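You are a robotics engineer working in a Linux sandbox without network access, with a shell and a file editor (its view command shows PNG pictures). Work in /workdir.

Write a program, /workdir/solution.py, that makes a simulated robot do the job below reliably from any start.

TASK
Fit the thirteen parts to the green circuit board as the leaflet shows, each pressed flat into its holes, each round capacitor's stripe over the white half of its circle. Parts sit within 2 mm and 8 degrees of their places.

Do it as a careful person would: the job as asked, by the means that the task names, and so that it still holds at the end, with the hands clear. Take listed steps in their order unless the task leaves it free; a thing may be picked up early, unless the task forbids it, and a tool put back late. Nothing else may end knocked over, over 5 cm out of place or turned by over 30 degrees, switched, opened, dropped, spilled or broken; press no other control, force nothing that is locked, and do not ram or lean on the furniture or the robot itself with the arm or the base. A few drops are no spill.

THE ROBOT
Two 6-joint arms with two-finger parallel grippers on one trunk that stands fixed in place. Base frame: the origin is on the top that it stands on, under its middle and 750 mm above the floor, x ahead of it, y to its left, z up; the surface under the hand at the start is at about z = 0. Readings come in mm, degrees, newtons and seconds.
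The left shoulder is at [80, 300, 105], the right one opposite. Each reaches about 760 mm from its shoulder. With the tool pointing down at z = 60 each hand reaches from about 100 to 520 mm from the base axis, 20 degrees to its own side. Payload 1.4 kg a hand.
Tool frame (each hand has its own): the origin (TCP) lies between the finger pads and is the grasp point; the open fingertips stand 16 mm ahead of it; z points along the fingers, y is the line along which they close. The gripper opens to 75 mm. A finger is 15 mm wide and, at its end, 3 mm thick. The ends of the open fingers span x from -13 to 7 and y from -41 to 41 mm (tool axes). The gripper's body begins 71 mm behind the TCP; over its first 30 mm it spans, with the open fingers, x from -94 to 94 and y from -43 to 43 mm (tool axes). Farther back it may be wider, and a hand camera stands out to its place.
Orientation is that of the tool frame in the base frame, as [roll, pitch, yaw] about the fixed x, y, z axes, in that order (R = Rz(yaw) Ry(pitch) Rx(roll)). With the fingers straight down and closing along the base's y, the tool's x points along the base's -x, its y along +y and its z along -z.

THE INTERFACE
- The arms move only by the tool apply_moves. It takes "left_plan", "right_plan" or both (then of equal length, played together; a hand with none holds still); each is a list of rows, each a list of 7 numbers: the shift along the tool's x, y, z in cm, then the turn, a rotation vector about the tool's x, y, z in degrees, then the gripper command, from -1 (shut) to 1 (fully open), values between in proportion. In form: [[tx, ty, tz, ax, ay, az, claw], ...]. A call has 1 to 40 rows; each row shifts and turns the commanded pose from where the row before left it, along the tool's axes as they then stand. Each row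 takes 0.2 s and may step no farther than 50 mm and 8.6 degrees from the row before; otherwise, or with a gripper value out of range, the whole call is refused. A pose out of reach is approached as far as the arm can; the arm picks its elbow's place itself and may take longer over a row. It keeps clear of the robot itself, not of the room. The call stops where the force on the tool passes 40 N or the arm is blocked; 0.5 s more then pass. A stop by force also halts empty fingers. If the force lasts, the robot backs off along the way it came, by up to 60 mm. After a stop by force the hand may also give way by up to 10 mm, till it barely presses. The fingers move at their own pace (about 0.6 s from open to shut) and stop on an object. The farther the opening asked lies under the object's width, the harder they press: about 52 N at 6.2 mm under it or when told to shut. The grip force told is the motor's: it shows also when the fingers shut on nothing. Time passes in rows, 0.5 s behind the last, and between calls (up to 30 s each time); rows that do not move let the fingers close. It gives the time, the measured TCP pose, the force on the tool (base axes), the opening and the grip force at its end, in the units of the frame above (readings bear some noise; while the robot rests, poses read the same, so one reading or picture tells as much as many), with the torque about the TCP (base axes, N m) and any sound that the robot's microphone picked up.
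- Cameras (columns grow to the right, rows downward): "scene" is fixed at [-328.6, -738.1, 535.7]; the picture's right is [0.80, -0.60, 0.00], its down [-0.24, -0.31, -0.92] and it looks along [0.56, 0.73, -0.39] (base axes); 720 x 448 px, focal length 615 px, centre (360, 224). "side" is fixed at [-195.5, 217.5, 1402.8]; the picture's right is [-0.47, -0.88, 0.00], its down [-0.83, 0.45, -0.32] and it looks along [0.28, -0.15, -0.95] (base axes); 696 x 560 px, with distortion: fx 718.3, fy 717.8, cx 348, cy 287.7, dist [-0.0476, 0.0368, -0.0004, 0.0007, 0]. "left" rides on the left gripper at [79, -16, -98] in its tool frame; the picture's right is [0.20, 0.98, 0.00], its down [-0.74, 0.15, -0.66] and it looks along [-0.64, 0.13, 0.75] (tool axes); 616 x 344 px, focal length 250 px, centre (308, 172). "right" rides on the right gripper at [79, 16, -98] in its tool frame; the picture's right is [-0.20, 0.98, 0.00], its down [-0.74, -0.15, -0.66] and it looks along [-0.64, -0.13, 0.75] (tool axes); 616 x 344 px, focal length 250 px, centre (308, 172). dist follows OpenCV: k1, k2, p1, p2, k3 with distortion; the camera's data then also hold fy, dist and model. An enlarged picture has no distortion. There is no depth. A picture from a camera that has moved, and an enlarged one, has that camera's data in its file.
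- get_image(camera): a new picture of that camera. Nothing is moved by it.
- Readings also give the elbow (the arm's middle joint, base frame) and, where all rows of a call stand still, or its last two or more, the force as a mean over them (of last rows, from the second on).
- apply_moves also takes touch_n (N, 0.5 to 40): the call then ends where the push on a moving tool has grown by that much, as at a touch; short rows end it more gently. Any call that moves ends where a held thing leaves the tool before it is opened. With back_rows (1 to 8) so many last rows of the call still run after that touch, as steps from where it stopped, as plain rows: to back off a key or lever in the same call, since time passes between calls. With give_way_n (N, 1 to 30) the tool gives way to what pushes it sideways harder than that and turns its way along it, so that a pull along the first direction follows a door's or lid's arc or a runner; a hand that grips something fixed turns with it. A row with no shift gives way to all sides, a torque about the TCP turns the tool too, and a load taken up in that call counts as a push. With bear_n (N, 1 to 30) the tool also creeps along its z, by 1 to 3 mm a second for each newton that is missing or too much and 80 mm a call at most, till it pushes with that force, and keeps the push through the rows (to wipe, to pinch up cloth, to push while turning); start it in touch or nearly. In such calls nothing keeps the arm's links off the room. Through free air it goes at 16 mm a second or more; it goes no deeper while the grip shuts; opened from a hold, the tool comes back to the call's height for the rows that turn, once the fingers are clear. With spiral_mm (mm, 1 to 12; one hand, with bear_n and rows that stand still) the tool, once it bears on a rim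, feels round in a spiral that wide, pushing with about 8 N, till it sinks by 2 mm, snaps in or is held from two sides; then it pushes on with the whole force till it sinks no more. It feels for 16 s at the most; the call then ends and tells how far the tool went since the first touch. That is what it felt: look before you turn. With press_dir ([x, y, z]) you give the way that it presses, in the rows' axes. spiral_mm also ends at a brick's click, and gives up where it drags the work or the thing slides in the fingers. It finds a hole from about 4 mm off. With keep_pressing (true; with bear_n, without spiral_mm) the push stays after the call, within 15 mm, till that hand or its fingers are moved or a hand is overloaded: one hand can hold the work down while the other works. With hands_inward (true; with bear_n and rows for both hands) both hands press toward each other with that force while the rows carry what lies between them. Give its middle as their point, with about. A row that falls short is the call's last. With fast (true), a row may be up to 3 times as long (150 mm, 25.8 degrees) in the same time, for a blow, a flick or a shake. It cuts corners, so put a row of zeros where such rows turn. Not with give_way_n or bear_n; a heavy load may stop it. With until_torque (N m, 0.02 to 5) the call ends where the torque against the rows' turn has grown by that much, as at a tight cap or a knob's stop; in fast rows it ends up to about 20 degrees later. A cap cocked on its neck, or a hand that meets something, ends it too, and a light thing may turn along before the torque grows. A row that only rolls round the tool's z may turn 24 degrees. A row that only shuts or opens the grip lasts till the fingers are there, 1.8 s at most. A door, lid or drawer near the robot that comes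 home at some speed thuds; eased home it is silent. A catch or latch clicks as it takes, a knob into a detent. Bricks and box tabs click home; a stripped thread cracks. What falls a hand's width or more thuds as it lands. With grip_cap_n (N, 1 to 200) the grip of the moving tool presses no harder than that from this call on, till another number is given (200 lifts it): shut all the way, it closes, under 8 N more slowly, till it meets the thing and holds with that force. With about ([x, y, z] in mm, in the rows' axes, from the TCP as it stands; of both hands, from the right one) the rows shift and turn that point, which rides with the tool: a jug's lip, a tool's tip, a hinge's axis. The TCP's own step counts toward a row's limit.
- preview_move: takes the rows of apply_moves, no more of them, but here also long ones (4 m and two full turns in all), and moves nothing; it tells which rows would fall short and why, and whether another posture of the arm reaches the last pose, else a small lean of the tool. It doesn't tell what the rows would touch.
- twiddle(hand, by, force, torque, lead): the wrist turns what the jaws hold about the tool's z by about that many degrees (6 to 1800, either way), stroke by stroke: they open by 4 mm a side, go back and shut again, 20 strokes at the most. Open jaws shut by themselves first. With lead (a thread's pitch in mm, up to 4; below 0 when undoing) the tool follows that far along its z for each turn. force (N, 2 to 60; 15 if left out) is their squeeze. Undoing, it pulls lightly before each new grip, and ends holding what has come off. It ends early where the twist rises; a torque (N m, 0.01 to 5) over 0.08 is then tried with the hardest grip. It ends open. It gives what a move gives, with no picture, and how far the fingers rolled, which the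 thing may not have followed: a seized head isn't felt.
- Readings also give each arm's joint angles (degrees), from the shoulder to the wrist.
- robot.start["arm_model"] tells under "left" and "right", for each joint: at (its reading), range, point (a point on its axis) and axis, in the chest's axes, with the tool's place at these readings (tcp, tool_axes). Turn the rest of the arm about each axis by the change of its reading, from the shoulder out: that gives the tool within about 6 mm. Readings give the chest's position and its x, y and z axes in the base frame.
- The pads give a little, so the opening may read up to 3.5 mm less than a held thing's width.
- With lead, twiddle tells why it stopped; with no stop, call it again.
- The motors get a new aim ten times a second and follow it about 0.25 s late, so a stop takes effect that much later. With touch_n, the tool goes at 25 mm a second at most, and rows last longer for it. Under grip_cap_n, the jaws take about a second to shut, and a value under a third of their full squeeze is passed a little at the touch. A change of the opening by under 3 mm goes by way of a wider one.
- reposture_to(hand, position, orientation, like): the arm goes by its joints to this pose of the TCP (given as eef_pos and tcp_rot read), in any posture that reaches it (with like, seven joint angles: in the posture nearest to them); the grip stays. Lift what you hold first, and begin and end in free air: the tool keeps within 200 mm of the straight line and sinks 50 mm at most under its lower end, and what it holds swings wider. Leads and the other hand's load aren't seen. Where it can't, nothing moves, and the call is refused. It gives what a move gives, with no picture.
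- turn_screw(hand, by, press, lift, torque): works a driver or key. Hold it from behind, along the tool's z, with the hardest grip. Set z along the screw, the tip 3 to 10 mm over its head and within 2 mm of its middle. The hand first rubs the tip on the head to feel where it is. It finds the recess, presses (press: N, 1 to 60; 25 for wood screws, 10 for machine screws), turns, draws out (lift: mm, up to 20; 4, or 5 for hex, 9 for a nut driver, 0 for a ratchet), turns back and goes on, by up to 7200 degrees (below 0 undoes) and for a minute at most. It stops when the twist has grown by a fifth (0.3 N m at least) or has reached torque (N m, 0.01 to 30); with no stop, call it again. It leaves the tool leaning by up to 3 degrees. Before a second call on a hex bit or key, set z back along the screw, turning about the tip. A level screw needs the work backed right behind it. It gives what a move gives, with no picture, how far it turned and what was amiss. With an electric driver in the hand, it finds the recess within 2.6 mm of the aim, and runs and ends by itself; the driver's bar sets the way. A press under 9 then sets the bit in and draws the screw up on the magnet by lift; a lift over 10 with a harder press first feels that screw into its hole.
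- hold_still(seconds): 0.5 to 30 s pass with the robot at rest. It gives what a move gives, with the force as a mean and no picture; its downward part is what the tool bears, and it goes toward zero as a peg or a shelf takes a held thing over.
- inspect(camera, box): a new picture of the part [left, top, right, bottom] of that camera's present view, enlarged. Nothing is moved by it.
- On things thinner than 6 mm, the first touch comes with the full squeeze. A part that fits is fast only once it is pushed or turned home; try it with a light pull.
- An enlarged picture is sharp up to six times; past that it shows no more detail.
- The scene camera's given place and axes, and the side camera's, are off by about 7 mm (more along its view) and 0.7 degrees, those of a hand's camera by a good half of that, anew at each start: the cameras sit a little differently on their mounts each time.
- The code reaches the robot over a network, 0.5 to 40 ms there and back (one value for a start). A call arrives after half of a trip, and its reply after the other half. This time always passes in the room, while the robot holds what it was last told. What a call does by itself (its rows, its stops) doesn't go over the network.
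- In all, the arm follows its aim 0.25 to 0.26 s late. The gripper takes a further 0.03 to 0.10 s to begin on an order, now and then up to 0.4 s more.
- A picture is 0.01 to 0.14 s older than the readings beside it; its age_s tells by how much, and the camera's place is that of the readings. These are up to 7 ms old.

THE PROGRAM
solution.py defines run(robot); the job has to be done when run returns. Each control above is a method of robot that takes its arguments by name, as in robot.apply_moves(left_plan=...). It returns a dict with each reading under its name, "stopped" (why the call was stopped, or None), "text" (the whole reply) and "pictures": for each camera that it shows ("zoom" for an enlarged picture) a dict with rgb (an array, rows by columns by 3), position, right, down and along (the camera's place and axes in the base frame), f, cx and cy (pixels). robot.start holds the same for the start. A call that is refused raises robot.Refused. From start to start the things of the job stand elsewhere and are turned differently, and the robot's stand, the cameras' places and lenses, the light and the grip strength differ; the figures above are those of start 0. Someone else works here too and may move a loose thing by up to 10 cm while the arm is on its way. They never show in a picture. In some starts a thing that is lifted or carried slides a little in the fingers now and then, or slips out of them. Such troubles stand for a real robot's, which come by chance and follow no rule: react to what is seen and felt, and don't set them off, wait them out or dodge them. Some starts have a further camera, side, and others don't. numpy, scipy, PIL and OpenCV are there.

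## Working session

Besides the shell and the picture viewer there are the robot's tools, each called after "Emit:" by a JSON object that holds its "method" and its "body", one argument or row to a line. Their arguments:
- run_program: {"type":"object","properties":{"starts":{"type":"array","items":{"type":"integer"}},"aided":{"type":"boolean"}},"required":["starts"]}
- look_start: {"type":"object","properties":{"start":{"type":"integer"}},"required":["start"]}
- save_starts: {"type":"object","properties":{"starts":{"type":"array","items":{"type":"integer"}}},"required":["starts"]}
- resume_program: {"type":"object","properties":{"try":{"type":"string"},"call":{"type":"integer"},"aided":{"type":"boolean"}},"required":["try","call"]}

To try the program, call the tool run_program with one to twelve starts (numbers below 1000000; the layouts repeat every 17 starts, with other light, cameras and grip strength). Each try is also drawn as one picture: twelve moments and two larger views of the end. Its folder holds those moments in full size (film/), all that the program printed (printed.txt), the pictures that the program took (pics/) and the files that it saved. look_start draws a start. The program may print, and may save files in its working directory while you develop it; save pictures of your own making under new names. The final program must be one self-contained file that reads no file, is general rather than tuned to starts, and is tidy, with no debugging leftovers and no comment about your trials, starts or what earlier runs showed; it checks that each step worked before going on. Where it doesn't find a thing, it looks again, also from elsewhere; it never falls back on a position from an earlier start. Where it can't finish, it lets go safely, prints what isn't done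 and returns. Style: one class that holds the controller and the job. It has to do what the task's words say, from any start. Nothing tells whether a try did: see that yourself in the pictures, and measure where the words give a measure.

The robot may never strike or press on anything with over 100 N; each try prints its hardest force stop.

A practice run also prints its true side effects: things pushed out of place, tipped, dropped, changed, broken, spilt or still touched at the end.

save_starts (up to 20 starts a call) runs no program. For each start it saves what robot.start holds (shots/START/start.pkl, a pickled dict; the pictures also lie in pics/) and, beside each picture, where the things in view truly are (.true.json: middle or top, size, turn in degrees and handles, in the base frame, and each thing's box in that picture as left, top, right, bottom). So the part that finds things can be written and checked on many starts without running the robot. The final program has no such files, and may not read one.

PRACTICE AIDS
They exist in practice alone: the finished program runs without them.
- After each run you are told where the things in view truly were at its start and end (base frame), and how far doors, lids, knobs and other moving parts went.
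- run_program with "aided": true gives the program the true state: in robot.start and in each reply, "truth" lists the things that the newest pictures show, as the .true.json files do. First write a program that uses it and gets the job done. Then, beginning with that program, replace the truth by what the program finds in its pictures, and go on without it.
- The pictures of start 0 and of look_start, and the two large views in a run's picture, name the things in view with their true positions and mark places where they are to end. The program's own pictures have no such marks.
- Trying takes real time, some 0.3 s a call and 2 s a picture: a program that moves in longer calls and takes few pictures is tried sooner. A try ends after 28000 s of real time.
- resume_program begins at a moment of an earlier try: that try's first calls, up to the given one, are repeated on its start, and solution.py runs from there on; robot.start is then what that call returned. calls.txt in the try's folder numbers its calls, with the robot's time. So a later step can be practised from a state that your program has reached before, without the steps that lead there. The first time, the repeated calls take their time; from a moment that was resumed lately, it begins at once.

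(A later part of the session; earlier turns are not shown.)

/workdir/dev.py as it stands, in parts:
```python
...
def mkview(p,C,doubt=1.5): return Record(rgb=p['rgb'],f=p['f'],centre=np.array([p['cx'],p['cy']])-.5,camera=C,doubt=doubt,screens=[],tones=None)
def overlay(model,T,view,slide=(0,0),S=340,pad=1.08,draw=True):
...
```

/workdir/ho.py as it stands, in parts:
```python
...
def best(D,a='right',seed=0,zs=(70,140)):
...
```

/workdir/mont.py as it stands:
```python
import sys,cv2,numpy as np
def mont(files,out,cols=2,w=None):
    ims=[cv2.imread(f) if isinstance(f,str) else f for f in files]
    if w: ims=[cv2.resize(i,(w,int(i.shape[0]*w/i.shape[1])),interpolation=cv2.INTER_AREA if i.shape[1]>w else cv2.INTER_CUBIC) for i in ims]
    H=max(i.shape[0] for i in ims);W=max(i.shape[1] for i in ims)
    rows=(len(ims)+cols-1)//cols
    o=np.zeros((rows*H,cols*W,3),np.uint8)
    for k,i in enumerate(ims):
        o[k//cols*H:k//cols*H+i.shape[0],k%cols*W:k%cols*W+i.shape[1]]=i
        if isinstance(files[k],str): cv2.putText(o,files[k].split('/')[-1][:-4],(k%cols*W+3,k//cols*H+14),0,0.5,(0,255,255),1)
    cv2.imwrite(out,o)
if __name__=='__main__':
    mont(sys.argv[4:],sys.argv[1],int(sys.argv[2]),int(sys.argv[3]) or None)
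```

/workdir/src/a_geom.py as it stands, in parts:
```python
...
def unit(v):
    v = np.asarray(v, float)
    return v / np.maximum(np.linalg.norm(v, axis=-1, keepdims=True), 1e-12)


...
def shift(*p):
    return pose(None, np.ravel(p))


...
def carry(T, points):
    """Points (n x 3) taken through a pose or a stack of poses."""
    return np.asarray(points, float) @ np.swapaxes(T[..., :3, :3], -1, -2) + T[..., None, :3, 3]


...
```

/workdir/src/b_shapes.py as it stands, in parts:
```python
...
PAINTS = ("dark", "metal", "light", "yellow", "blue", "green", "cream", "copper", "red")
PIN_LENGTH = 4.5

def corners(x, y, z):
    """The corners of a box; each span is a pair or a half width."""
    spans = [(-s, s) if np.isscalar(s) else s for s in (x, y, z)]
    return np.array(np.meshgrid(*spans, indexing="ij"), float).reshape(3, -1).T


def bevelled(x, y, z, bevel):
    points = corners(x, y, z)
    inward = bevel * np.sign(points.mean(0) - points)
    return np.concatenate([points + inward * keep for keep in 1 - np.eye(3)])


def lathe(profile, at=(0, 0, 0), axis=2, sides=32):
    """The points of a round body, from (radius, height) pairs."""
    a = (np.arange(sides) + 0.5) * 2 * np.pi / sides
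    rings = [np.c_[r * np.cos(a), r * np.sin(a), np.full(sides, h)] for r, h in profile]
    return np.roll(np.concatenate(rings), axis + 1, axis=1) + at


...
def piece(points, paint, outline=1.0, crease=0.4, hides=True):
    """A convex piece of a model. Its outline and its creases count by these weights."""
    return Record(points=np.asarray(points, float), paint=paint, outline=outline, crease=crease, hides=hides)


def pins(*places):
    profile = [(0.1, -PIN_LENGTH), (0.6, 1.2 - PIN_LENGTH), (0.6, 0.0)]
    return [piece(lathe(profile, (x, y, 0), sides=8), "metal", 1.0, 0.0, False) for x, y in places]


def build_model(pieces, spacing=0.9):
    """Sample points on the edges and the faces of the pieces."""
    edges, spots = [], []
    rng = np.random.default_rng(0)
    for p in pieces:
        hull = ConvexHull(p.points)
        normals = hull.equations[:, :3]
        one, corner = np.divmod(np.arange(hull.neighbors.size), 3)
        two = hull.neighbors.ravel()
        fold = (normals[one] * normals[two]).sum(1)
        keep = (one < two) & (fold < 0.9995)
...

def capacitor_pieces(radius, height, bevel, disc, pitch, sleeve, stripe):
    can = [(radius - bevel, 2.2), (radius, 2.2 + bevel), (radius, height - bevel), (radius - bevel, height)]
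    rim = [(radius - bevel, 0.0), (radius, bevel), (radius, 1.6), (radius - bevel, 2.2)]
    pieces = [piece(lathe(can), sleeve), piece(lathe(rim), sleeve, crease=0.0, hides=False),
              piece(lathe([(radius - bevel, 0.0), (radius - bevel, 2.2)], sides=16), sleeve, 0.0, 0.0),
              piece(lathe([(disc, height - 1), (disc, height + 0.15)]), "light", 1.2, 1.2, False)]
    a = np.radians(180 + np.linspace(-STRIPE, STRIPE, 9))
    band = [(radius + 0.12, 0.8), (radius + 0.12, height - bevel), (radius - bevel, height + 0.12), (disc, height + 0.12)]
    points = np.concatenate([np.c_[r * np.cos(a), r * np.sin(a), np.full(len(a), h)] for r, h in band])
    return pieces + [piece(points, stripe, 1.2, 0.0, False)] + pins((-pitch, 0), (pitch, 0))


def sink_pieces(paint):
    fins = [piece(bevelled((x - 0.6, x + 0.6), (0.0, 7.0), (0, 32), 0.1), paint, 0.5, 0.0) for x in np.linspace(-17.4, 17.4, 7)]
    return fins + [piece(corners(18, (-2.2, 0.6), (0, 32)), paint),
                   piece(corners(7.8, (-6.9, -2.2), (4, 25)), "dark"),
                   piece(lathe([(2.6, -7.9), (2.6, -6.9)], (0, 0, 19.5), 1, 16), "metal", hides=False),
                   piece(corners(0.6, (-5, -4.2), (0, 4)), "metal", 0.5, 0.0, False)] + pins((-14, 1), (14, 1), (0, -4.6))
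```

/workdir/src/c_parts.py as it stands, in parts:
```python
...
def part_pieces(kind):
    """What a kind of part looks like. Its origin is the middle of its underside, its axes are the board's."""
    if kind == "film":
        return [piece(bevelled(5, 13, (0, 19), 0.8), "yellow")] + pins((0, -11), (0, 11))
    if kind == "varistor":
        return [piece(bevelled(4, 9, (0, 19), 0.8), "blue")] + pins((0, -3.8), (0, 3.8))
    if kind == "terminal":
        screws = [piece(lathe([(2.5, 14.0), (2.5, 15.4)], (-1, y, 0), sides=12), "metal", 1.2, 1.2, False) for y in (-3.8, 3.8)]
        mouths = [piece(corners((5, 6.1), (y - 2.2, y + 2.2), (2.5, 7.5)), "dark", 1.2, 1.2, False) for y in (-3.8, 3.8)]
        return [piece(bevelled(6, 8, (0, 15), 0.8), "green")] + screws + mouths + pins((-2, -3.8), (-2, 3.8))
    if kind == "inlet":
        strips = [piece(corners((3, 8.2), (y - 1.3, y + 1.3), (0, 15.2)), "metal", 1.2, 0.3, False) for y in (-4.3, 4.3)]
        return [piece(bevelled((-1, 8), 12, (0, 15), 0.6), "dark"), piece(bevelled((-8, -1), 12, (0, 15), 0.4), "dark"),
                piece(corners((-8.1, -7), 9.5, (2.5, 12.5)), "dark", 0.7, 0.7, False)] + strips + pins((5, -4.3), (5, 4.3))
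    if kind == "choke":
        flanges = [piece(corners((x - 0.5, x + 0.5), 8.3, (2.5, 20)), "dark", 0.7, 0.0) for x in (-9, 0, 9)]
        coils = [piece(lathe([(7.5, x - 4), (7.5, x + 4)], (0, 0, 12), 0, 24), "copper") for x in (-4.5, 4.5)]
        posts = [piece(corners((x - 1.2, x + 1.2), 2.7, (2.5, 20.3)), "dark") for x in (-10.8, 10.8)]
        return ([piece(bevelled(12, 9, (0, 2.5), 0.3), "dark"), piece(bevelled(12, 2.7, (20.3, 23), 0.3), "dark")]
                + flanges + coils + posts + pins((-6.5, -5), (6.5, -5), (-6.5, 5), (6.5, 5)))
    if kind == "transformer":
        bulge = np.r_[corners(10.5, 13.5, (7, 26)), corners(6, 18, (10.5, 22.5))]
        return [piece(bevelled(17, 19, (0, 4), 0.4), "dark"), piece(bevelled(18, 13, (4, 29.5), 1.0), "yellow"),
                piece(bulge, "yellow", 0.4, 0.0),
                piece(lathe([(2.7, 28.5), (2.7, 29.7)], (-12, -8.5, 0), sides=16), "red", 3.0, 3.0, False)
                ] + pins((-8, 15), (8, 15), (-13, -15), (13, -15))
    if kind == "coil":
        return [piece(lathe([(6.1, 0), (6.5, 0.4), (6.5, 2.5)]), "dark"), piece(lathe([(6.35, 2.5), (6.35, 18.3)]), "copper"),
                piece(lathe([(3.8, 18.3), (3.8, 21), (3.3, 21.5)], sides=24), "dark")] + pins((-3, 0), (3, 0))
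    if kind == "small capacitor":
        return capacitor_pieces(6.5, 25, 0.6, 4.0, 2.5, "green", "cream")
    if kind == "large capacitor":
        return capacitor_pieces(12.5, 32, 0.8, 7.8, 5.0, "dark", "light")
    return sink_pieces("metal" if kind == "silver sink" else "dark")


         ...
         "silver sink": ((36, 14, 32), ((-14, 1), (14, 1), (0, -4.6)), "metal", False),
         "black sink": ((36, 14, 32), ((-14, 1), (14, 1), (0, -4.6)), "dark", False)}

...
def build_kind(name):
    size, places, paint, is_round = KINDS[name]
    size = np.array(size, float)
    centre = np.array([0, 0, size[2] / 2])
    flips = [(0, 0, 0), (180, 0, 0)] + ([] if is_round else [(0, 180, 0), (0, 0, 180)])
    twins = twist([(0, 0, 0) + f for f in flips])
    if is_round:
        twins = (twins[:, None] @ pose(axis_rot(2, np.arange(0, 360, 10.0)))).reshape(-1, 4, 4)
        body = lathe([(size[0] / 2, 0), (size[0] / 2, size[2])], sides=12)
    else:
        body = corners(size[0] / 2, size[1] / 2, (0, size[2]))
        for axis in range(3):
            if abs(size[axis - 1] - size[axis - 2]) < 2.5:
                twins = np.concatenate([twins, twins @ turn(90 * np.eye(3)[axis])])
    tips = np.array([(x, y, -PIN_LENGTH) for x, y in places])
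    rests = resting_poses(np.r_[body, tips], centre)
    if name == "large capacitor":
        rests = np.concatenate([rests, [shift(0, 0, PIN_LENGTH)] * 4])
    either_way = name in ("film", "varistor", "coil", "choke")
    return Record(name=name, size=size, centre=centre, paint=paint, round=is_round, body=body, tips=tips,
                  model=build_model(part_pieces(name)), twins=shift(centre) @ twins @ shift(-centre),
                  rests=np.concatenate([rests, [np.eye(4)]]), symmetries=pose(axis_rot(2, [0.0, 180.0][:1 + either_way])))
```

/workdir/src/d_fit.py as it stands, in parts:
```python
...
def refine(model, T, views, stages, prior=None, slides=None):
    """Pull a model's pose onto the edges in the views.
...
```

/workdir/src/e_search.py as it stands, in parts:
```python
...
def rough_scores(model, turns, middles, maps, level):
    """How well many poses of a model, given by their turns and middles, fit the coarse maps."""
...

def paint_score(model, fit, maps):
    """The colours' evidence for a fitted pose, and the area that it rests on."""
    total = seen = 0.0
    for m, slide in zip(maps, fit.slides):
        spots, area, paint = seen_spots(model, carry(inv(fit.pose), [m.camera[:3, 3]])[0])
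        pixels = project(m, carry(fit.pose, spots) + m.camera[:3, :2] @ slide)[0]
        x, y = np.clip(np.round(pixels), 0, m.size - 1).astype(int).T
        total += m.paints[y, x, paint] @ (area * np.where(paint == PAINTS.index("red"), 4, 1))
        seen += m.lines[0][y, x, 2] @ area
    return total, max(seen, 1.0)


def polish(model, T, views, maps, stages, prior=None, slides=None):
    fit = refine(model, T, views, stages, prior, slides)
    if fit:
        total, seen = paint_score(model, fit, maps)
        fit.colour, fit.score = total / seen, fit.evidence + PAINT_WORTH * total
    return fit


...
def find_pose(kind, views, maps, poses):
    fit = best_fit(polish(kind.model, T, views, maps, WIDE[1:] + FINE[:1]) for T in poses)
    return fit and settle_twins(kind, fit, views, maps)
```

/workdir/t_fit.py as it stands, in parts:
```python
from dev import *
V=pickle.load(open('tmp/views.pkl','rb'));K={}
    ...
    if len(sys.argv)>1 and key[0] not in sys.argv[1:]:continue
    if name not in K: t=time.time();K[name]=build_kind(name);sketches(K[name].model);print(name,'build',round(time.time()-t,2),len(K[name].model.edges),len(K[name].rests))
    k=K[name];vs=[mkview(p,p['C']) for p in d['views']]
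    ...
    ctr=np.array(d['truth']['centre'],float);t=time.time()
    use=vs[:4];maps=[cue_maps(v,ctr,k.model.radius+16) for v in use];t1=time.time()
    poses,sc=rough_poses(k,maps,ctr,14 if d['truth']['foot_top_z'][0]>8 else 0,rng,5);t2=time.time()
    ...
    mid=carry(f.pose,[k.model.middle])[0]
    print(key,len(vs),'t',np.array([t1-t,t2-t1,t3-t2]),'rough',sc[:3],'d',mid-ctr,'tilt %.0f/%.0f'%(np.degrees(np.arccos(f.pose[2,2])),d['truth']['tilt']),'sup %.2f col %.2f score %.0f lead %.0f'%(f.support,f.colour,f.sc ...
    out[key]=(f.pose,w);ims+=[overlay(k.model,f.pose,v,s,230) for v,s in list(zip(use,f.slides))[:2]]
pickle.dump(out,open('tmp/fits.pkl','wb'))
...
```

View /workdir/tmp/a0.png

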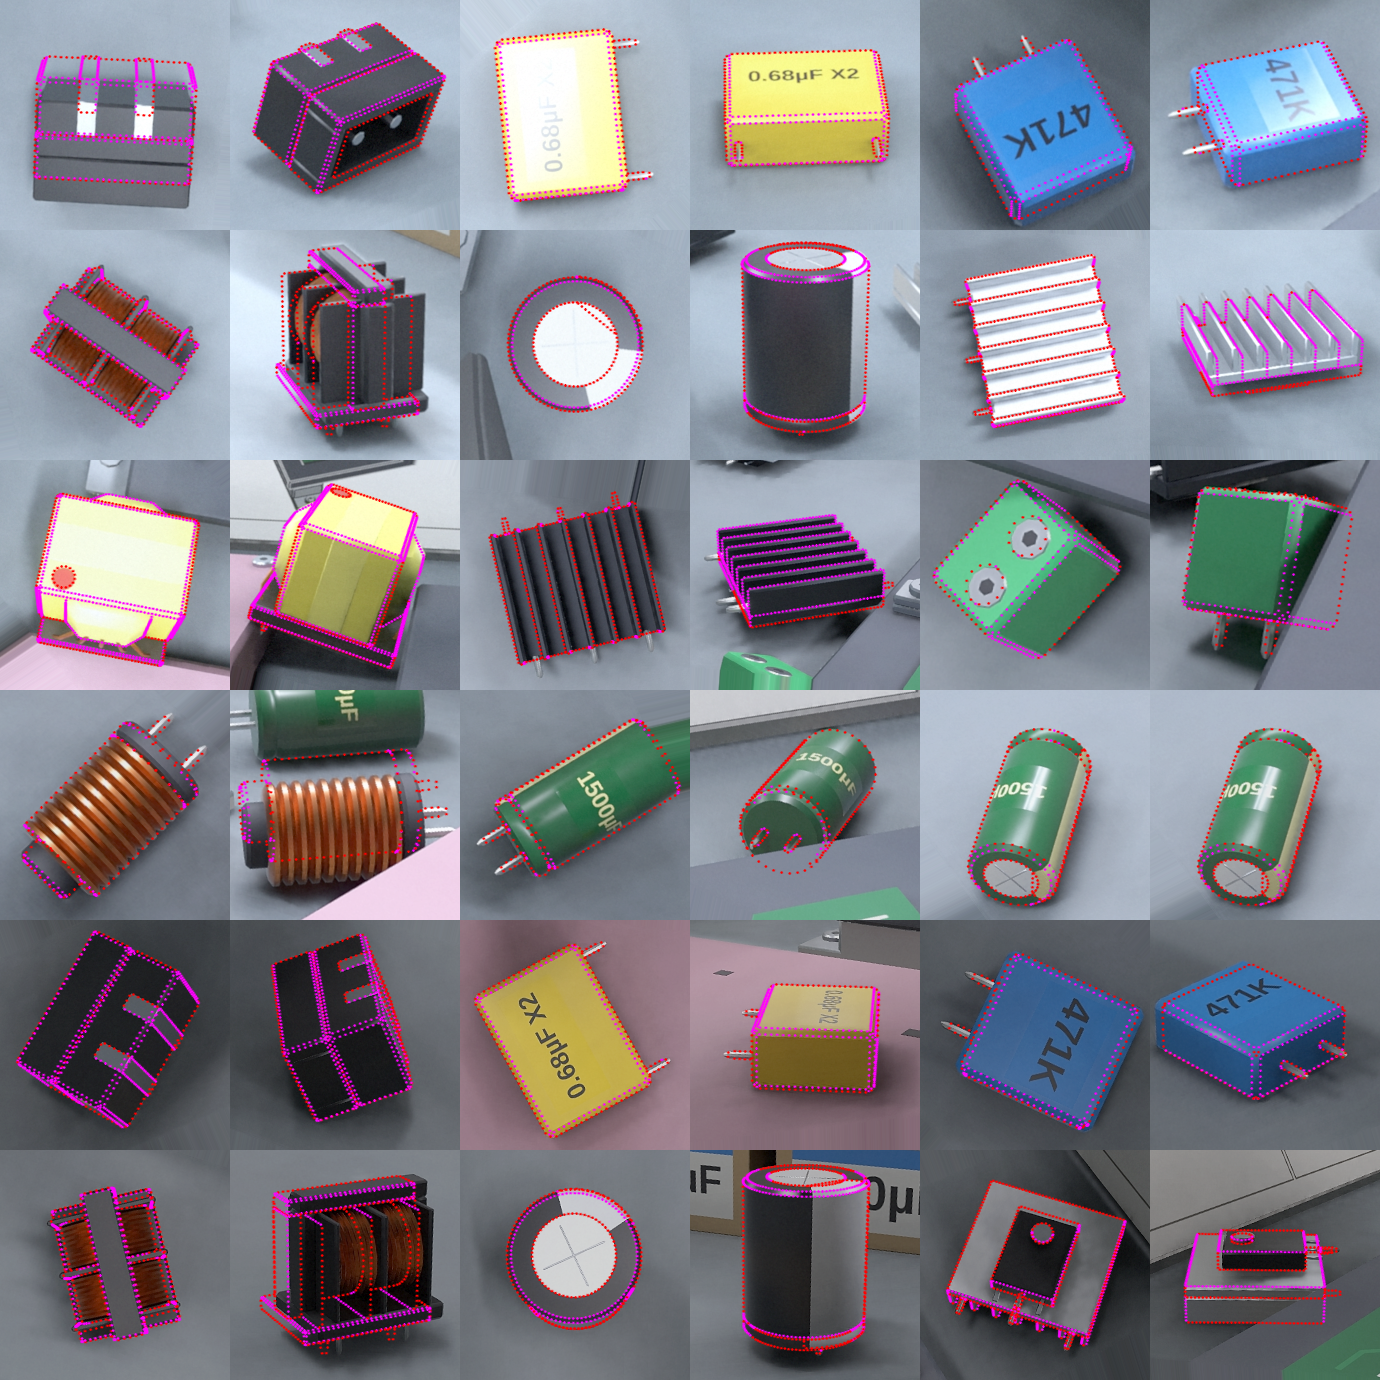

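```bash
cd /workdir && python3 - <<'E'
import re
s=open('src/b_shapes.py').read()
s=s[:s.index("def capacitor_pieces")].rstrip()+"\n"
s=s.replace('''def build_model(pieces, spacing=0.9):
    """Sample points on the edges and the faces of the pieces."""
    edges, spots = [], []''','''def mark(start, end, normal):
    """A line between two paints on a model's face, as rows of its edge table."""
    count = max(1, round(np.linalg.norm(end - start) / 0.9))
    points = start + (np.arange(count)[:, None] + 0.5) / count * (end - start)
    return np.c_[points, np.tile(np.r_[unit(end - start), normal, normal, 0.0, 1.2], (count, 1))]


def build_model(pieces, marks=(), spacing=0.9):
    """Sample points on the edges and the faces of the pieces.

    An edge row holds a point, a direction, the two faces' normals, and its weights as outline and as crease.
    A spot row holds a point, a normal, an area and a paint.
    """
    edges, spots = list(marks), []''')
s=s.replace('''    profile = [(0.1, -PIN_LENGTH), (0.6, 1.2 - PIN_LENGTH), (0.6, 0.0)]
    return [piece(lathe(profile, (x, y, 0), sides=8), "metal", 1.0, 0.0, False) for x, y in places]''','''    profile = [(0.1, -PIN_LENGTH), (PIN_RADIUS, 1.2 - PIN_LENGTH), (PIN_RADIUS, 0.0)]
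    return [piece(lathe(profile, (x, y, 0), sides=8), "metal", 1.6, 0.0, False) for x, y in places]''').replace("PIN_LENGTH = 4.5","PIN_LENGTH, PIN_RADIUS = 4.5, 0.6")
open('src/b_shapes.py','w').write(s)

s=open('src/e_search.py').read()
s=s.replace('''def paint_score(''','''def best_slides(model, T, views, maps):
    """For each view, the sideways shift at which the model fits its coarse map best."""
    slides = []
    for view, m in zip(views, maps):
        steps = np.linspace(-3, 3, 15) * view.doubt
        grid = np.stack(np.meshgrid(steps, steps), -1).reshape(-1, 2)
        middles = carry(T, [model.middle]) + grid @ view.camera[:3, :2].T
        scores = rough_scores(model, np.tile(T[:3, :3], (len(grid), 1, 1)), middles, [m], 1)
        slides.append(grid[np.argmax(scores - 1.5 * ((grid / view.doubt) ** 2).sum(1))])
    return np.array(slides)


def paint_score(''')
s=s.replace('''    fit = refine(model, T, views, stages, prior, slides)
''','''    fit = refine(model, T, views, stages, prior, best_slides(model, T, views, maps) if slides is None else slides)
''')
s=s.replace("polish(kind.model, T, views, maps, WIDE[1:] + FINE[:1]) for","polish(kind.model, T, views, maps, WIDE[1:] + FINE[:1]) for")
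open('src/e_search.py','w').write(s)
E
cat > dims.py <<'E'
# parametric models for fitting the dimensions (dev only)
from dev import *
import json
def cap(p,sleeve,stripe,pitch):
    R,H,b=p['R'],p['H'],p['b']
    can=[(R-p['gd'],p['g']),(R,p['g']+p['gw']),(R,H-b),(R-b,H)]
    rim=[(R-p['rb'],0.0),(R,p['rb']),(R,p['g']-p['gw2']),(R-p['gd'],p['g'])]
    pcs=[piece(lathe(can),sleeve),piece(lathe(rim),sleeve,crease=0.0),piece(lathe([(p['disc'],H-1),(p['disc'],H+p['dh'])]),"light",1.2,1.2,False)]
    mk=[]
    for a in(180-p['st']*10,180+p['st']*10):
        n=np.array([np.cos(np.radians(a)),np.sin(np.radians(a)),0])
        mk+=[mark(n*(R+.1)+UP*(p['g']+1),n*(R+.1)+UP*(H-b),n),mark(n*p['disc']+UP*(H+.1),n*(R-b)+UP*(H+.1),UP)]
    m=build_model(pcs+pins((-pitch,0),(pitch,0)),mk);s=m.spots;r=np.hypot(s[:,0],s[:,1])
    s[(s[:,0]<-r*np.cos(np.radians(p['st']*10)))&(r>p['disc'])&(s[:,2]>.2),7]=PAINTS.index(stripe);return m
def sink(p,paint):
    fins=[piece(corners((x-p['ft'],x+p['ft']),(p['p1'],p['fy']),(0,p['H'])),paint,0.5,0.15) for x in np.linspace(-p['fx'],p['fx'],7)]
    return build_model(fins+[piece(bevelled(18,(p['p0'],p['p1']),(0,p['H']),.2),paint),piece(bevelled(p['tx'],(p['ty'],p['p0']),(p['t0'],p['t1']),.3),"dark"),
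      piece(lathe([(p['sr'],p['ty']-p['sh']),(p['sr'],p['ty'])],(0,0,p['sz']),1,16),"metal",hides=False)]+[piece(corners((x-.5,x+.5),(-4.9,-4.3),(0,p['t0'])),"metal",.4,0,False) for x in(-p['lx'],0,p['lx'])]+pins((-14,1),(14,1),(0,-4.6)))
def make(n,p):
    globals()['PIN_LENGTH']=p.get('PL',4.5);import dev;dev.PIN_LENGTH=p.get('PL',4.5);dev.PIN_RADIUS=p.get('PR',.6)
    if n=='film': return build_model([piece(bevelled(p['x'],13,(0,p['H']),p['b']),"yellow")]+pins((0,-p['py']),(0,p['py'])))
    if n=='varistor': return build_model([piece(bevelled(p['x'],9,(0,p['H']),p['b']),"blue")]+pins((0,-p['py']),(0,p['py'])))
    if n=='terminal':
        sc=[piece(lathe([(p['sr'],p['H']-1),(p['sr'],p['H']+p['sh'])],(p['sx'],y,0),sides=12),"metal",1.2,1.2,False) for y in(-p['sy'],p['sy'])]
        mo=[piece(corners((5,6.1),(y-p['mw'],y+p['mw']),(p['m0'],p['m1'])),"dark",1.2,1.2,False) for y in(-p['sy'],p['sy'])]
        return build_model([piece(bevelled(p['x'],8,(0,p['H']),p['b']),"green")]+sc+mo+pins((p['px'],-p['py']),(p['px'],p['py'])))
    if n=='inlet':
        st=[piece(corners((p['s0'],p['x']+p['st']),(y-p['sw'],y+p['sw']),(p['sb'],p['H']+p['st'])),"metal",1.2,0.3,False) for y in(-p['sy'],p['sy'])]
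        return build_model([piece(bevelled((p['gx'],p['x']),12,(0,p['H']),p['b']),"dark"),piece(bevelled((-p['x'],p['gx']),12,(0,p['H']),p['b2']),"dark"),piece(corners((-p['x']-.1,-7),p['oy'],(p['o0'],p['o1'])),"dark",.7,.7,False)]+st+pins((p['px'],-4.3),(p['px'],4.3)))
    if n=='choke':
        fl=[piece(corners((x-p['ft'],x+p['ft']),p['fy'],(p['bz'],p['fz'])),"dark",.7,.2) for x in(-p['fx'],0,p['fx'])]
        co=[piece(lathe([(p['cr'],a),(p['cr'],b)],(0,0,p['cz']),0,24),"copper") for a,b in((-p['fx']+p['ft'],-p['ft']),(p['ft'],p['fx']-p['ft']))]
        po=[piece(corners(sorted((s*p['p0'],s*p['p1'])),p['ty'],(p['bz'],p['tz'])),"dark") for s in(-1,1)]
        return build_model([piece(bevelled(12,p['by'],(0,p['bz']),.3),"dark"),piece(bevelled(p['tx'],p['ty'],(p['tz'],p['H']),.3),"dark")]+fl+co+po+pins((-6.5,-5),(6.5,-5),(-6.5,5),(6.5,5)))
    if n=='transformer':
        bu=np.r_[corners(p['u0'],p['y']+p['uy'],(p['uz']-p['u2'],p['uz']+p['u2'])),corners(p['u1'],p['u4'],(p['uz']-p['u3'],p['uz']+p['u3']))]
        return build_model([piece(bevelled(p['bx'],p['by'],(0,p['bz']),.4),"dark"),piece(bevelled(18,p['y'],(p['z0'],p['H']),p['b']),"yellow"),piece(bu,"yellow",.4,0),
          piece(lathe([(p['dr'],p['H']-1),(p['dr'],p['H']+.2)],(p['dx'],p['dy'],0),sides=16),"red",3,3,False)]+pins((-8,15),(8,15),(-13,-15),(13,-15)))
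    if n=='coil':
        return build_model([piece(lathe([(p['R']-.4,0),(p['R'],.4),(p['R'],p['bz'])]),"dark"),piece(lathe([(p['wr']-p['wb'],p['bz']),(p['wr'],p['bz']+p['wb']),(p['wr'],p['wz']-p['wb']),(p['wr']-p['wb'],p['wz'])]),"copper",crease=.1),piece(lathe([(p['cr'],p['wz']),(p['cr'],p['H']-.5),(p['cr']-.5,p['H'])],sides=24),"dark")]+pins((-3,0),(3,0)))
    if n=='small capacitor': return cap(p,'green','cream',2.5)
    if n=='large capacitor': return cap(p,'dark','light',5)
    return sink(p,'metal' if n[0]=='s' else 'dark')
SK=dict(H=32,ft=.6,fx=17.3,fy=7,p0=-2.2,p1=.6,tx=7.8,ty=-6.9,t0=4,t1=25,sr=2.6,sh=1,sz=19.5,lx=5)
P0={'film':dict(x=5,H=19,b=.8,py=11,PL=4.5,PR=.6),'varistor':dict(x=4,H=19.5,b=.8,py=3.8,PL=4.5,PR=.6),
'terminal':dict(x=6,H=15,b=.8,sr=2.5,sh=.4,sx=-1,sy=3.8,mw=2.2,m0=2.5,m1=7.5,px=-2,py=3.8,PL=4.5),
'inlet':dict(x=8,H=15,b=.6,b2=.4,gx=-1,s0=3,st=.2,sw=1.3,sy=4.3,sb=0,oy=9.5,o0=2.5,o1=12.5,px=5),
'choke':dict(H=23.5,bz=2.5,by=9,ft=.5,fx=9,fy=8.3,fz=20,cr=7.5,cz=12,p0=9.6,p1=12,tx=12,ty=2.7,tz=20.5),
'transformer':dict(H=29.5,y=13,z0=4,b=1,bx=16.5,by=19,bz=4,dr=2.7,dx=-12,dy=-8.5,u0=10.5,uy=.5,uz=16.5,u2=9.5,u1=6,u4=18,u3=6),
'coil':dict(R=6.5,H=22,bz=2.5,wr=6.5,wb=.4,wz=18.5,cr=3.8),
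'small capacitor':dict(R=6.4,H=25,b=.6,g=2.4,gd=.5,gw=.6,gw2=.6,rb=.6,disc=4,dh=.15,st=3.75),
'large capacitor':dict(R=12.5,H=32,b=.8,g=2.4,gd=.5,gw=.6,gw2=.6,rb=.8,disc=7.8,dh=.15,st=3.75),'silver sink':dict(SK),'black sink':dict(SK)}
def load():
    P={k:dict(v) for k,v in P0.items()}
    for f in glob.glob('/workdir/tmp/dim_*.json'):
        n=f.split('dim_')[1][:-5];P[n].update({k:v for k,v in json.load(open(f)).items() if k in P[n]})
    return P
def kind(n,P=None):
    k=build_kind(n);k.model=make(n,(P or load())[n]);return k
E
python3 - <<'E'
s=open('/workdir/src/c_parts.py').read()
s=s.replace('''    if kind == "small capacitor":
        return capacitor_pieces(6.5, 25, 0.6, 4.0, 2.5, "green", "cream")
    if kind == "large capacitor":
        return capacitor_pieces(12.5, 32, 0.8, 7.8, 5.0, "dark", "light")
    return sink_pieces("metal" if kind == "silver sink" else "dark")''','''    return pins((0,0))+[piece(corners(1,1,1),"dark")]''')
open('/workdir/src/c_parts.py','w').write(s)
s=open('/workdir/t_fit.py').read()
s=s.replace("from dev import *","from dims import *").replace("K[name]=build_kind(name)","K[name]=kind(name)").replace(";print(name,'build',round(time.time()-t,2),len(K[name].model.edges),len(K[name].rests))","")
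s=s.replace("use=vs[:4]","use=vs").replace("out[key]=(f.pose,w)","out[key]=(f.pose,w,f.slides)").replace("k.model.radius+16","k.model.radius+22").replace("'t',np.array([t1-t,t2-t1,t3-t2]),'rough',sc[:3],","'slide %.1f'%np.abs(f.slides).max(),")
s=s.replace("rng,5)","rng,7,4000)")
open('/workdir/t_fit.py','w').write(s)
E
export OMP_NUM_THREADS=1; time python3 t_fit.py
```

```text
('inlet', '0', 0) 7 slide 2.7 d [ 0.05  0.98 -0.22] tilt 19/19 sup 0.68 col 0.53 score 768 lead 74
('film', '0', 1) 7 slide 1.7 d [0.16 1.34 0.43] tilt 90/90 sup 0.75 col 0.93 score 857 lead 85
('varistor', '0', 2) 7 slide 1.6 d [-0.48  0.88 -0.62] tilt 91/90 sup 0.58 col 0.80 score 441 lead 82
('choke', '0', 3) 7 slide 6.1 d [ 2.23  3.81 -6.61] tilt 1/0 sup 0.48 col 0.70 score 584 lead 550
('large', '0', 4) 7 slide 2.2 d [0.87 0.44 0.03] tilt 0/0 sup 0.68 col 0.43 score 856 lead 196
('silver', '0', 5) 7 slide 1.5 d [-0.25  0.66 -2.17] tilt 90/90 sup 0.53 col 0.11 score 554 lead 95
('trafo', '0', 6) 7 slide 2.2 d [ 2.39  2.96 -1.01] tilt 17/17 sup 0.42 col 0.71 score 972 lead 117
('black', '0', 7) 7 slide 1.4 d [ 6.6   3.07 -3.61] tilt 90/90 sup 0.61 col 0.93 score 1498 lead 50
('terminal', '0', 8) 7 slide 1.5 d [ 7.23  2.1  -1.59] tilt 27/27 sup 0.59 col 0.53 score 365 lead 39
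('coil', '0', 9) 7 slide 2.9 d [ 7.09  2.79 -1.62] tilt 90/90 sup 0.66 col 0.74 score 427 lead 56
('small', '0', 10) 7 slide 2.4 d [ 8.85  2.56 -4.85] tilt 90/90 sup 0.73 col 0.57 score 522 lead 126
('small', '0', 11) 7 slide 0.1 d [ 9.85  1.28 -6.06] tilt 90/90 sup 0.80 col 0.42 score 584 lead 123
('inlet', '1', 0) 7 slide 3.3 d [2.08 1.56 0.21] tilt 19/19 sup 0.75 col 0.73 score 1006 lead 70
('film', '1', 1) 7 slide 2.6 d [ 1.61  2.12 -2.47] tilt 90/90 sup 0.73 col 0.59 score 614 lead 99
('varistor', '1', 2) 7 slide 1.5 d [ 3.    0.11 -0.51] tilt 90/90 sup 0.65 col 0.80 score 525 lead 142
('choke', '1', 3) 7 slide 5.1 d [-0.6   3.57 -7.1 ] tilt 1/0 sup 0.53 col 0.78 score 759 lead 658
('large', '1', 4) 7 slide 1.4 d [-0.19  1.06 -3.75] tilt 1/0 sup 0.72 col 0.35 score 926 lead 223
('silver', '1', 5) 7 slide 2.7 d [ 3.87 -0.39 -4.31] tilt 90/90 sup 0.58 col 0.30 score 884 lead 366
('trafo', '1', 6) 7 slide 2.1 d [ 1.85 -0.21 -1.43] tilt 0/0 sup 0.48 col 0.84 score 1253 lead 147
('small', '1', 10) 7 slide 2.5 d [ 2.41 -1.7  -1.61] tilt 90/90 sup 0.74 col 0.66 score 575 lead 198
('small', '1', 12) 7 slide 1.8 d [ 4.36 -1.31 -1.27] tilt 90/90 sup 0.75 col 0.63 score 603 lead 202
('black', '1', 7) 7 slide 1.5 d [16.07  3.92 -1.23] tilt 89/90 sup 0.64 col 0.93 score 1353 lead 80
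('terminal', '1', 8) 7 slide 1.4 d [12.03  4.91 -2.59] tilt 90/90 sup 0.53 col 0.57 score 312 lead 85
('coil', '1', 9) 7 slide 1.6 d [12.72  0.18 -0.22] tilt 89/90 sup 0.64 col 0.87 score 440 lead 208
('small', '1', 11) 7 slide 2.8 d [13.64  3.21 -3.41] tilt 90/90 sup 0.61 col 0.28 score 357 lead 111
('inlet', '2', 0) 7 slide 1.6 d [12.46  2.9  -1.97] tilt 20/19 sup 0.72 col 0.48 score 829 lead 86
('film', '2', 1) 7 slide 2.4 d [14.08  2.21 -0.03] tilt 90/90 sup 0.74 col 0.99 score 754 lead 81
('varistor', '2', 2) 7 slide 1.5 d [10.42  5.33 -1.74] tilt 91/90 sup 0.63 col 0.91 score 494 lead 82
('choke', '2', 3) 7 slide 3.3 d [10.52  5.87 -4.8 ] tilt 1/0 sup 0.50 col 0.69 score 609 lead 475
('large', '2', 4) 7 slide 2.3 d [12.77  3.29 -4.23] tilt 90/90 sup 0.69 col 0.49 score 890 lead 161
('silver', '2', 5) 7 slide 2.8 d [12.26  4.31 -4.47] tilt 89/90 sup 0.65 col 0.19 score 972 lead 85
('trafo', '2', 6) 7 slide 1.7 d [10.71  1.93 -0.1 ] tilt 1/0 sup 0.43 col 0.79 score 1059 lead 127
('coil', '2', 9) 7 slide 1.5 d [13.14  1.76 -1.78] tilt 90/90 sup 0.64 col 0.82 score 420 lead 175
('black', '2', 7) 7 slide 3.6 d [ -5.71 -10.94  -5.63] tilt 90/89 sup 0.52 col 0.90 score 1143 lead 7
('terminal', '2', 8) 7 slide 3.6 d [ 2.13 -9.84 -5.64] tilt 90/90 sup 0.63 col 0.83 score 443 lead 76
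('small', '2', 10) 7 slide 3.1 d [-4.27  0.65 -3.94] tilt 90/90 sup 0.76 col 0.60 score 645 lead 138
('small', '2', 11) 7 slide 3.7 d [-8.67 -3.95 -3.05] tilt 91/90 sup 0.75 col 0.63 score 605 lead 235
('small', '2', 12) 7 slide 4.3 d [-9.17 -8.78 -4.69] tilt 90/90 sup 0.75 col 0.55 score 507 lead 124
real	0m35.814s
user	0m35.485s
sys	0m0.457s
```

```bash
cd /workdir && cat > optdim.py <<'E'
from dims import *
V=pickle.load(open('tmp/views.pkl','rb'));F=pickle.load(open('tmp/fits.pkl','rb'));P=load()
short={v:k for k,v in LONG.items()}
for n in sys.argv[2:]:
    n=LONG.get(n,n);p=P[n];S=[]
    for key,d in V.items():
        if key[0]!=short.get(n,n) or key not in F or key==('black','2',7):continue
        T,w,sl=F[key];seen=[]
        for v,s in zip(d['views'],sl):
            if any(np.abs(v['C']-c).max()<3 for c in seen):continue
            seen.append(v['C']);u=mkview(v,v['C'],.01);S.append([u,shift(u.camera[:3,:2]@s)@T,shift(u.camera[:3,:2]@s)@T])
    S=S[:30];info=np.diag([1/9]*3+[1/2.]*3)
    def ev(m,keep=False,st=((.8,.2,.13),)):
        tot=0
        for s in S:
            f=refine(m,s[1],[s[0]],st,(s[2],info))
            if f is None:continue
            tot+=f.support*min(f.length,300)**0
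            if keep:s[1]=f.pose
        return tot/len(S)
    m=make(n,p);ev(m,True,WIDE[2:]+FINE);print(n,len(S),'start',round(ev(m,True),3))
    for it,steps in enumerate([(-1.6,-1.2,-.8,-.4,.4,.8,1.2,1.6),(-.6,-.3,-.15,.15,.3,.6),(-.2,-.1,.1,.2)][3-int(sys.argv[1]):] if int(sys.argv[1]) else []):
        for k in list(p):
            base=ev(make(n,p));v0=p[k];best=(base+.0004,v0)
            for st in steps:
                v=v0+st
                if k in('b','b2','ft','PR','sh','st','gd','gw','gw2','rb','dh','wb') and (v<.08 or abs(st)>.65):continue
                try: e=ev(make(n,dict(p,**{k:v})))
                except Exception: continue
                if e>best[0]:best=(e,v)
            p[k]=round(best[1],2)
            if p[k]!=v0: ev(make(n,p),True,WIDE[2:]+FINE[:1])
        print(' ',round(ev(make(n,p)),3),p,flush=True);json.dump(p,open(f'tmp/dim_{n}.json','w'))
    m=make(n,p);print('  depth bias %',np.round(np.median([100*(np.linalg.norm(carry(s[1],[m.middle])-s[0].camera[:3,3])/np.linalg.norm(carry(s[2],[m.middle])-s[0].camera[:3,3])-1) for s in S]),2))
    idx=np.linspace(0,len(S)-1,9).astype(int)
    mont([overlay(m,S[i][1],S[i][0],S=460,pad=.95) for i in idx],f'tmp/o_{n[:5]}.png',3)
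E
export OMP_NUM_THREADS=1; (time python3 optdim.py 3 film varistor terminal inlet coil small > tmp/o1.txt 2>&1 &  time python3 optdim.py 3 choke trafo large silver > tmp/o2.txt 2>&1; wait); cat tmp/o1.txt tmp/o2.txt
```

```text
film 21 start 0.784
  0.806 {'x': 5, 'H': 19.4, 'b': 0.8, 'py': 11, 'PL': 2.9, 'PR': 0.2}
  0.824 {'x': 5, 'H': 19.25, 'b': 0.8, 'py': 10.85, 'PL': 2.3, 'PR': 0.2}
  0.825 {'x': 5, 'H': 19.25, 'b': 0.8, 'py': 10.85, 'PL': 2.4, 'PR': 0.2}
  depth bias % 0.57
varistor 20 start 0.659
  0.735 {'x': 4, 'H': 19.9, 'b': 0.8, 'py': 3.8, 'PL': 2.9, 'PR': 0.2}
  0.784 {'x': 4, 'H': 20.2, 'b': 0.8, 'py': 3.5, 'PL': 2.3, 'PR': 0.2}
  0.788 {'x': 4, 'H': 20.3, 'b': 0.8, 'py': 3.6, 'PL': 2.3, 'PR': 0.2}
  depth bias % 1.02
terminal 21 start 0.607
  0.656 {'x': 6, 'H': 15, 'b': 0.8, 'sr': 0.9, 'sh': 0.4, 'sx': -1.4, 'sy': 3.8, 'mw': 2.2, 'm0': 0.9, 'm1': 8.3, 'px': -2, 'py': 3.8, 'PL': 4.9}
  0.678 {'x': 5.85, 'H': 15.15, 'b': 0.8, 'sr': 0.9, 'sh': 0.25, 'sx': -1.4, 'sy': 3.8, 'mw': 2.2, 'm0': 0.9, 'm1': 8.3, 'px': -2, 'py': 3.8, 'PL': 4.9}
  0.684 {'x': 5.95, 'H': 15.25, 'b': 0.8, 'sr': 0.9, 'sh': 0.25, 'sx': -1.5, 'sy': 3.8, 'mw': 2.2, 'm0': 0.9, 'm1': 8.3, 'px': -2, 'py': 3.9, 'PL': 4.9}
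  depth bias % 0.66
inlet 21 start 0.73
  0.738 {'x': 8, 'H': 15, 'b': 0.6, 'b2': 0.4, 'gx': -1, 's0': 3, 'st': 0.2, 'sw': 1.3, 'sy': 4.3, 'sb': 0, 'oy': 10.3, 'o0': 2.9, 'o1': 12.9, 'px': 3.4}
  0.766 {'x': 8, 'H': 15.15, 'b': 0.6, 'b2': 0.25, 'gx': -1, 's0': 3, 'st': 0.2, 'sw': 1.45, 'sy': 4.3, 'sb': 0, 'oy': 10.3, 'o0': 2.9, 'o1': 12.9, 'px': 3.4}
  0.777 {'x': 8, 'H': 15.15, 'b': 0.5, 'b2': 0.25, 'gx': -1, 's0': 3, 'st': 0.2, 'sw': 1.45, 'sy': 4.3, 'sb': 0, 'oy': 10.3, 'o0': 2.9, 'o1': 12.9, 'px': 3.4}
  depth bias % 0.78
coil 21 start 0.675
  0.717 {'R': 6.5, 'H': 22, 'bz': 2.5, 'wr': 6.5, 'wb': 0.4, 'wz': 18.9, 'cr': 4.2}
  0.738 {'R': 6.5, 'H': 21.7, 'bz': 2.5, 'wr': 6.5, 'wb': 0.4, 'wz': 18.9, 'cr': 4.2}
  0.74 {'R': 6.5, 'H': 21.8, 'bz': 2.5, 'wr': 6.5, 'wb': 0.4, 'wz': 19.0, 'cr': 4.2}
  depth bias % -0.13
small capacitor 30 start 0.729
  0.75 {'R': 6.4, 'H': 25, 'b': 0.6, 'g': 2.8, 'gd': 0.1, 'gw': 1.0, 'gw2': 0.2, 'rb': 0.6, 'disc': 4, 'dh': 0.15, 'st': 3.75}
  0.774 {'R': 6.4, 'H': 25.15, 'b': 0.75, 'g': 2.8, 'gd': 0.4, 'gw': 0.7, 'gw2': 0.8, 'rb': 0.75, 'disc': 4, 'dh': 0.15, 'st': 3.75}
  0.775 {'R': 6.4, 'H': 25.15, 'b': 0.75, 'g': 2.8, 'gd': 0.4, 'gw': 0.8, 'gw2': 0.8, 'rb': 0.75, 'disc': 4, 'dh': 0.15, 'st': 3.75}
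  depth bias % 0.1
choke 21 start 0.533
  0.627 {'H': 23.5, 'bz': 3.3, 'by': 9, 'ft': 0.5, 'fx': 9, 'fy': 9.1, 'fz': 20.4, 'cr': 7.9, 'cz': 12, 'p0': 8.8, 'p1': 12, 'tx': 12.4, 'ty': 2.7, 'tz': 20.5}
  0.669 {'H': 23.5, 'bz': 3.15, 'by': 9, 'ft': 0.5, 'fx': 8.85, 'fy': 9.1, 'fz': 20.4, 'cr': 8.05, 'cz': 11.85, 'p0': 8.8, 'p1': 12, 'tx': 12.1, 'ty': 2.55, 'tz': 20.5}
  0.68 {'H': 23.5, 'bz': 3.25, 'by': 8.9, 'ft': 0.5, 'fx': 8.75, 'fy': 9.0, 'fz': 20.4, 'cr': 8.05, 'cz': 11.85, 'p0': 8.6, 'p1': 12, 'tx': 12.1, 'ty': 2.55, 'tz': 20.5}
  depth bias % 0.45
transformer 21 start 0.484
  0.577 {'H': 29.5, 'y': 13, 'z0': 4, 'b': 1.4, 'bx': 17.3, 'by': 19, 'bz': 4.8, 'dr': 2.7, 'dx': -11.6, 'dy': -9.3, 'u0': 9.7, 'uy': -0.3, 'uz': 16.1, 'u2': 10.7, 'u1': 6, 'u4': 17.6, 'u3': 6.8}
  0.627 {'H': 29.8, 'y': 13, 'z0': 4.15, 'b': 1.25, 'bx': 17.0, 'by': 19, 'bz': 4.8, 'dr': 2.7, 'dx': -11.9, 'dy': -9.3, 'u0': 9.7, 'uy': -0.6, 'uz': 16.7, 'u2': 10.7, 'u1': 6.6, 'u4': 17.6, 'u3': 6.8}
  0.648 {'H': 30.0, 'y': 13, 'z0': 4.35, 'b': 1.25, 'bx': 17.0, 'by': 19, 'bz': 4.8, 'dr': 2.8, 'dx': -11.9, 'dy': -9.3, 'u0': 9.7, 'uy': -0.6, 'uz': 16.8, 'u2': 10.7, 'u1': 6.6, 'u4': 17.6, 'u3': 7.0}
  depth bias % 0.31
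large capacitor 21 start 0.738
  0.761 {'R': 12.5, 'H': 32, 'b': 0.8, 'g': 2.8, 'gd': 0.9, 'gw': 0.6, 'gw2': 0.6, 'rb': 0.8, 'disc': 7.8, 'dh': 0.15, 'st': 3.75}
  0.779 {'R': 12.5, 'H': 32.15, 'b': 0.8, 'g': 2.8, 'gd': 0.9, 'gw': 0.6, 'gw2': 0.6, 'rb': 0.8, 'disc': 7.8, 'dh': 0.15, 'st': 3.6}
  0.78 {'R': 12.5, 'H': 32.25, 'b': 0.8, 'g': 2.8, 'gd': 0.9, 'gw': 0.6, 'gw2': 0.6, 'rb': 0.8, 'disc': 7.8, 'dh': 0.15, 'st': 3.6}
  depth bias % 0.17
silver sink 21 start 0.622
  0.632 {'H': 32, 'ft': 0.6, 'fx': 17.3, 'fy': 7, 'p0': -2.2, 'p1': 0.6, 'tx': 7.8, 'ty': -6.9, 't0': 4, 't1': 24.2, 'sr': 2.6, 'sh': 1, 'sz': 19.5, 'lx': 5.4}
  0.637 {'H': 32, 'ft': 0.6, 'fx': 17.3, 'fy': 6.85, 'p0': -2.2, 'p1': 0.6, 'tx': 7.8, 'ty': -6.9, 't0': 4, 't1': 24.05, 'sr': 2.6, 'sh': 1, 'sz': 19.35, 'lx': 5.4}
  0.639 {'H': 32, 'ft': 0.6, 'fx': 17.3, 'fy': 6.85, 'p0': -2.2, 'p1': 0.6, 'tx': 7.7, 'ty': -6.9, 't0': 4, 't1': 24.05, 'sr': 2.6, 'sh': 1.2, 'sz': 19.15, 'lx': 5.4}
  depth bias % -0.02
real	1m8.926s
user	1m6.871s
sys	0m0.633s

real	2m1.426s
user	3m6.396s
sys	0m1.076s
```

```bash
cd /workdir && rm tmp/dim_*.json && sed -i 's/tot+=f.support\*min(f.length,300)\*\*0/tot+=(f.support-.33)*f.length\/300/' optdim.py && python3 - <<'E'
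s=open('/workdir/dims.py').read()
s=s.replace("'varistor':dict(x=4,H=19.5","'varistor':dict(x=4,H=20").replace("'choke':dict(H=23.5,bz=2.5,by=9,ft=.5,fx=9,fy=8.3,fz=20,cr=7.5,cz=12,p0=9.6,p1=12,tx=12,ty=2.7,tz=20.5)","'choke':dict(H=23.5,bz=3.2,by=9,ft=.5,fx=8.8,fy=9,fz=20.4,cr=8,cz=12,p0=9.3,p1=12,tx=12,ty=2.6,tz=20.5)")
s=s.replace("'transformer':dict(H=29.5,y=13,z0=4,b=1,bx=16.5,by=19,bz=4,dr=2.7,dx=-12,dy=-8.5,u0=10.5,uy=.5,uz=16.5,u2=9.5,u1=6,u4=18,u3=6)","'transformer':dict(H=30,y=13,z0=4.5,b=1.2,bx=17,by=19,bz=4.8,dr=2.8,dx=-12,dy=-9.2,u0=10.5,uy=0,uz=16.7,u2=10.5,u1=6.6,u4=17.6,u3=6.8)")
open('/workdir/dims.py','w').write(s)
E
export OMP_NUM_THREADS=1; python3 t_fit.py > /dev/null; (python3 optdim.py 2 film varistor terminal inlet coil small black > tmp/o1.txt 2>&1 &  python3 optdim.py 2 choke trafo large silver > tmp/o2.txt 2>&1; wait); cat tmp/o1.txt tmp/o2.txt | grep -v start | awk 'NR%3!=1'; python3 - <<'E'
import cv2,numpy as np
from mont import mont
ims=[]
for n,ks in dict(film=[0,4],varis=[3],termi=[0,2,7],inlet=[1,4],coil=[4]).items():
    im=cv2.imread(f'/workdir/tmp/o_{n}.png')
    ims+=[im[k//3*460:k//3*460+460,k%3*460:k%3*460+460] for k in ks]
mont(ims,'/workdir/tmp/a.png',3)
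ims=[]
for n,ks in dict(choke=[1,4],trans=[3,7],large=[4],small=[4],silve=[3,4,7]).items():
    im=cv2.imread(f'/workdir/tmp/o_{n}.png')
    ims+=[im[k//3*460:k//3*460+460,k%3*460:k%3*460+460] for k in ks]
mont(ims,'/workdir/tmp/b.png',3)
E
```

```text
  0.25 {'x': 5, 'H': 19.3, 'b': 0.8, 'py': 11.05, 'PL': 5.0, 'PR': 0.45}
  depth bias % 0.66
  0.208 {'x': 4, 'H': 20.3, 'b': 0.8, 'py': 3.8, 'PL': 4.7, 'PR': 0.35}
  depth bias % 0.62
  0.151 {'x': 6, 'H': 15.35, 'b': 0.8, 'sr': 1.7, 'sh': 0.25, 'sx': -0.7, 'sy': 3.8, 'mw': 2.2, 'm0': 2.5, 'm1': 8.1, 'px': -2.05, 'py': 3.9, 'PL': 5.1}
  depth bias % 1.07
  0.372 {'x': 8, 'H': 15.15, 'b': 0.5, 'b2': 0.25, 'gx': -1, 's0': 3, 'st': 0.2, 'sw': 1.45, 'sy': 4.3, 'sb': 0, 'oy': 10.1, 'o0': 3.1, 'o1': 13.1, 'px': 5.6}
  depth bias % 0.7
  0.17 {'R': 6.5, 'H': 21.85, 'bz': 2.7, 'wr': 6.5, 'wb': 0.1, 'wz': 18.65, 'cr': 4.1}
  depth bias % -0.34
  0.226 {'R': 6.4, 'H': 25.2, 'b': 0.75, 'g': 2.8, 'gd': 0.4, 'gw': 0.9, 'gw2': 0.9, 'rb': 0.8, 'disc': 4, 'dh': 0.15, 'st': 3.6}
  depth bias % 0.18
  0.398 {'H': 32.25, 'ft': 0.6, 'fx': 17.45, 'fy': 6.85, 'p0': -2.05, 'p1': 0.5, 'tx': 7.2, 'ty': -6.6, 't0': 4, 't1': 25, 'sr': 2.6, 'sh': 1, 'sz': 19.5, 'lx': 5.15}
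  depth bias % 0.58
  0.366 {'H': 23.5, 'bz': 3.2, 'by': 9, 'ft': 0.5, 'fx': 8.8, 'fy': 9, 'fz': 20.4, 'cr': 8.1, 'cz': 11.75, 'p0': 9.9, 'p1': 11.9, 'tx': 12.1, 'ty': 2.5, 'tz': 20.5}
  depth bias % 0.55
  0.384 {'H': 30.1, 'y': 13, 'z0': 4.8, 'b': 1.2, 'bx': 17, 'by': 19, 'bz': 4.8, 'dr': 2.8, 'dx': -12, 'dy': -9.25, 'u0': 11.1, 'uy': -0.6, 'uz': 16.95, 'u2': 9.9, 'u1': 6.45, 'u4': 17.6, 'u3': 7.0}
  depth bias % 0.21
  0.369 {'R': 12.5, 'H': 32.1, 'b': 0.7, 'g': 2.7, 'gd': 0.75, 'gw': 0.75, 'gw2': 0.6, 'rb': 0.7, 'disc': 7.8, 'dh': 0.15, 'st': 3.6}
  depth bias % 0.11
  0.415 {'H': 32.1, 'ft': 0.6, 'fx': 17.4, 'fy': 6.85, 'p0': -2.2, 'p1': 0.6, 'tx': 7.8, 'ty': -6.9, 't0': 4, 't1': 24.2, 'sr': 2.6, 'sh': 1, 'sz': 19.4, 'lx': 5.4}
  depth bias % 0.3
```

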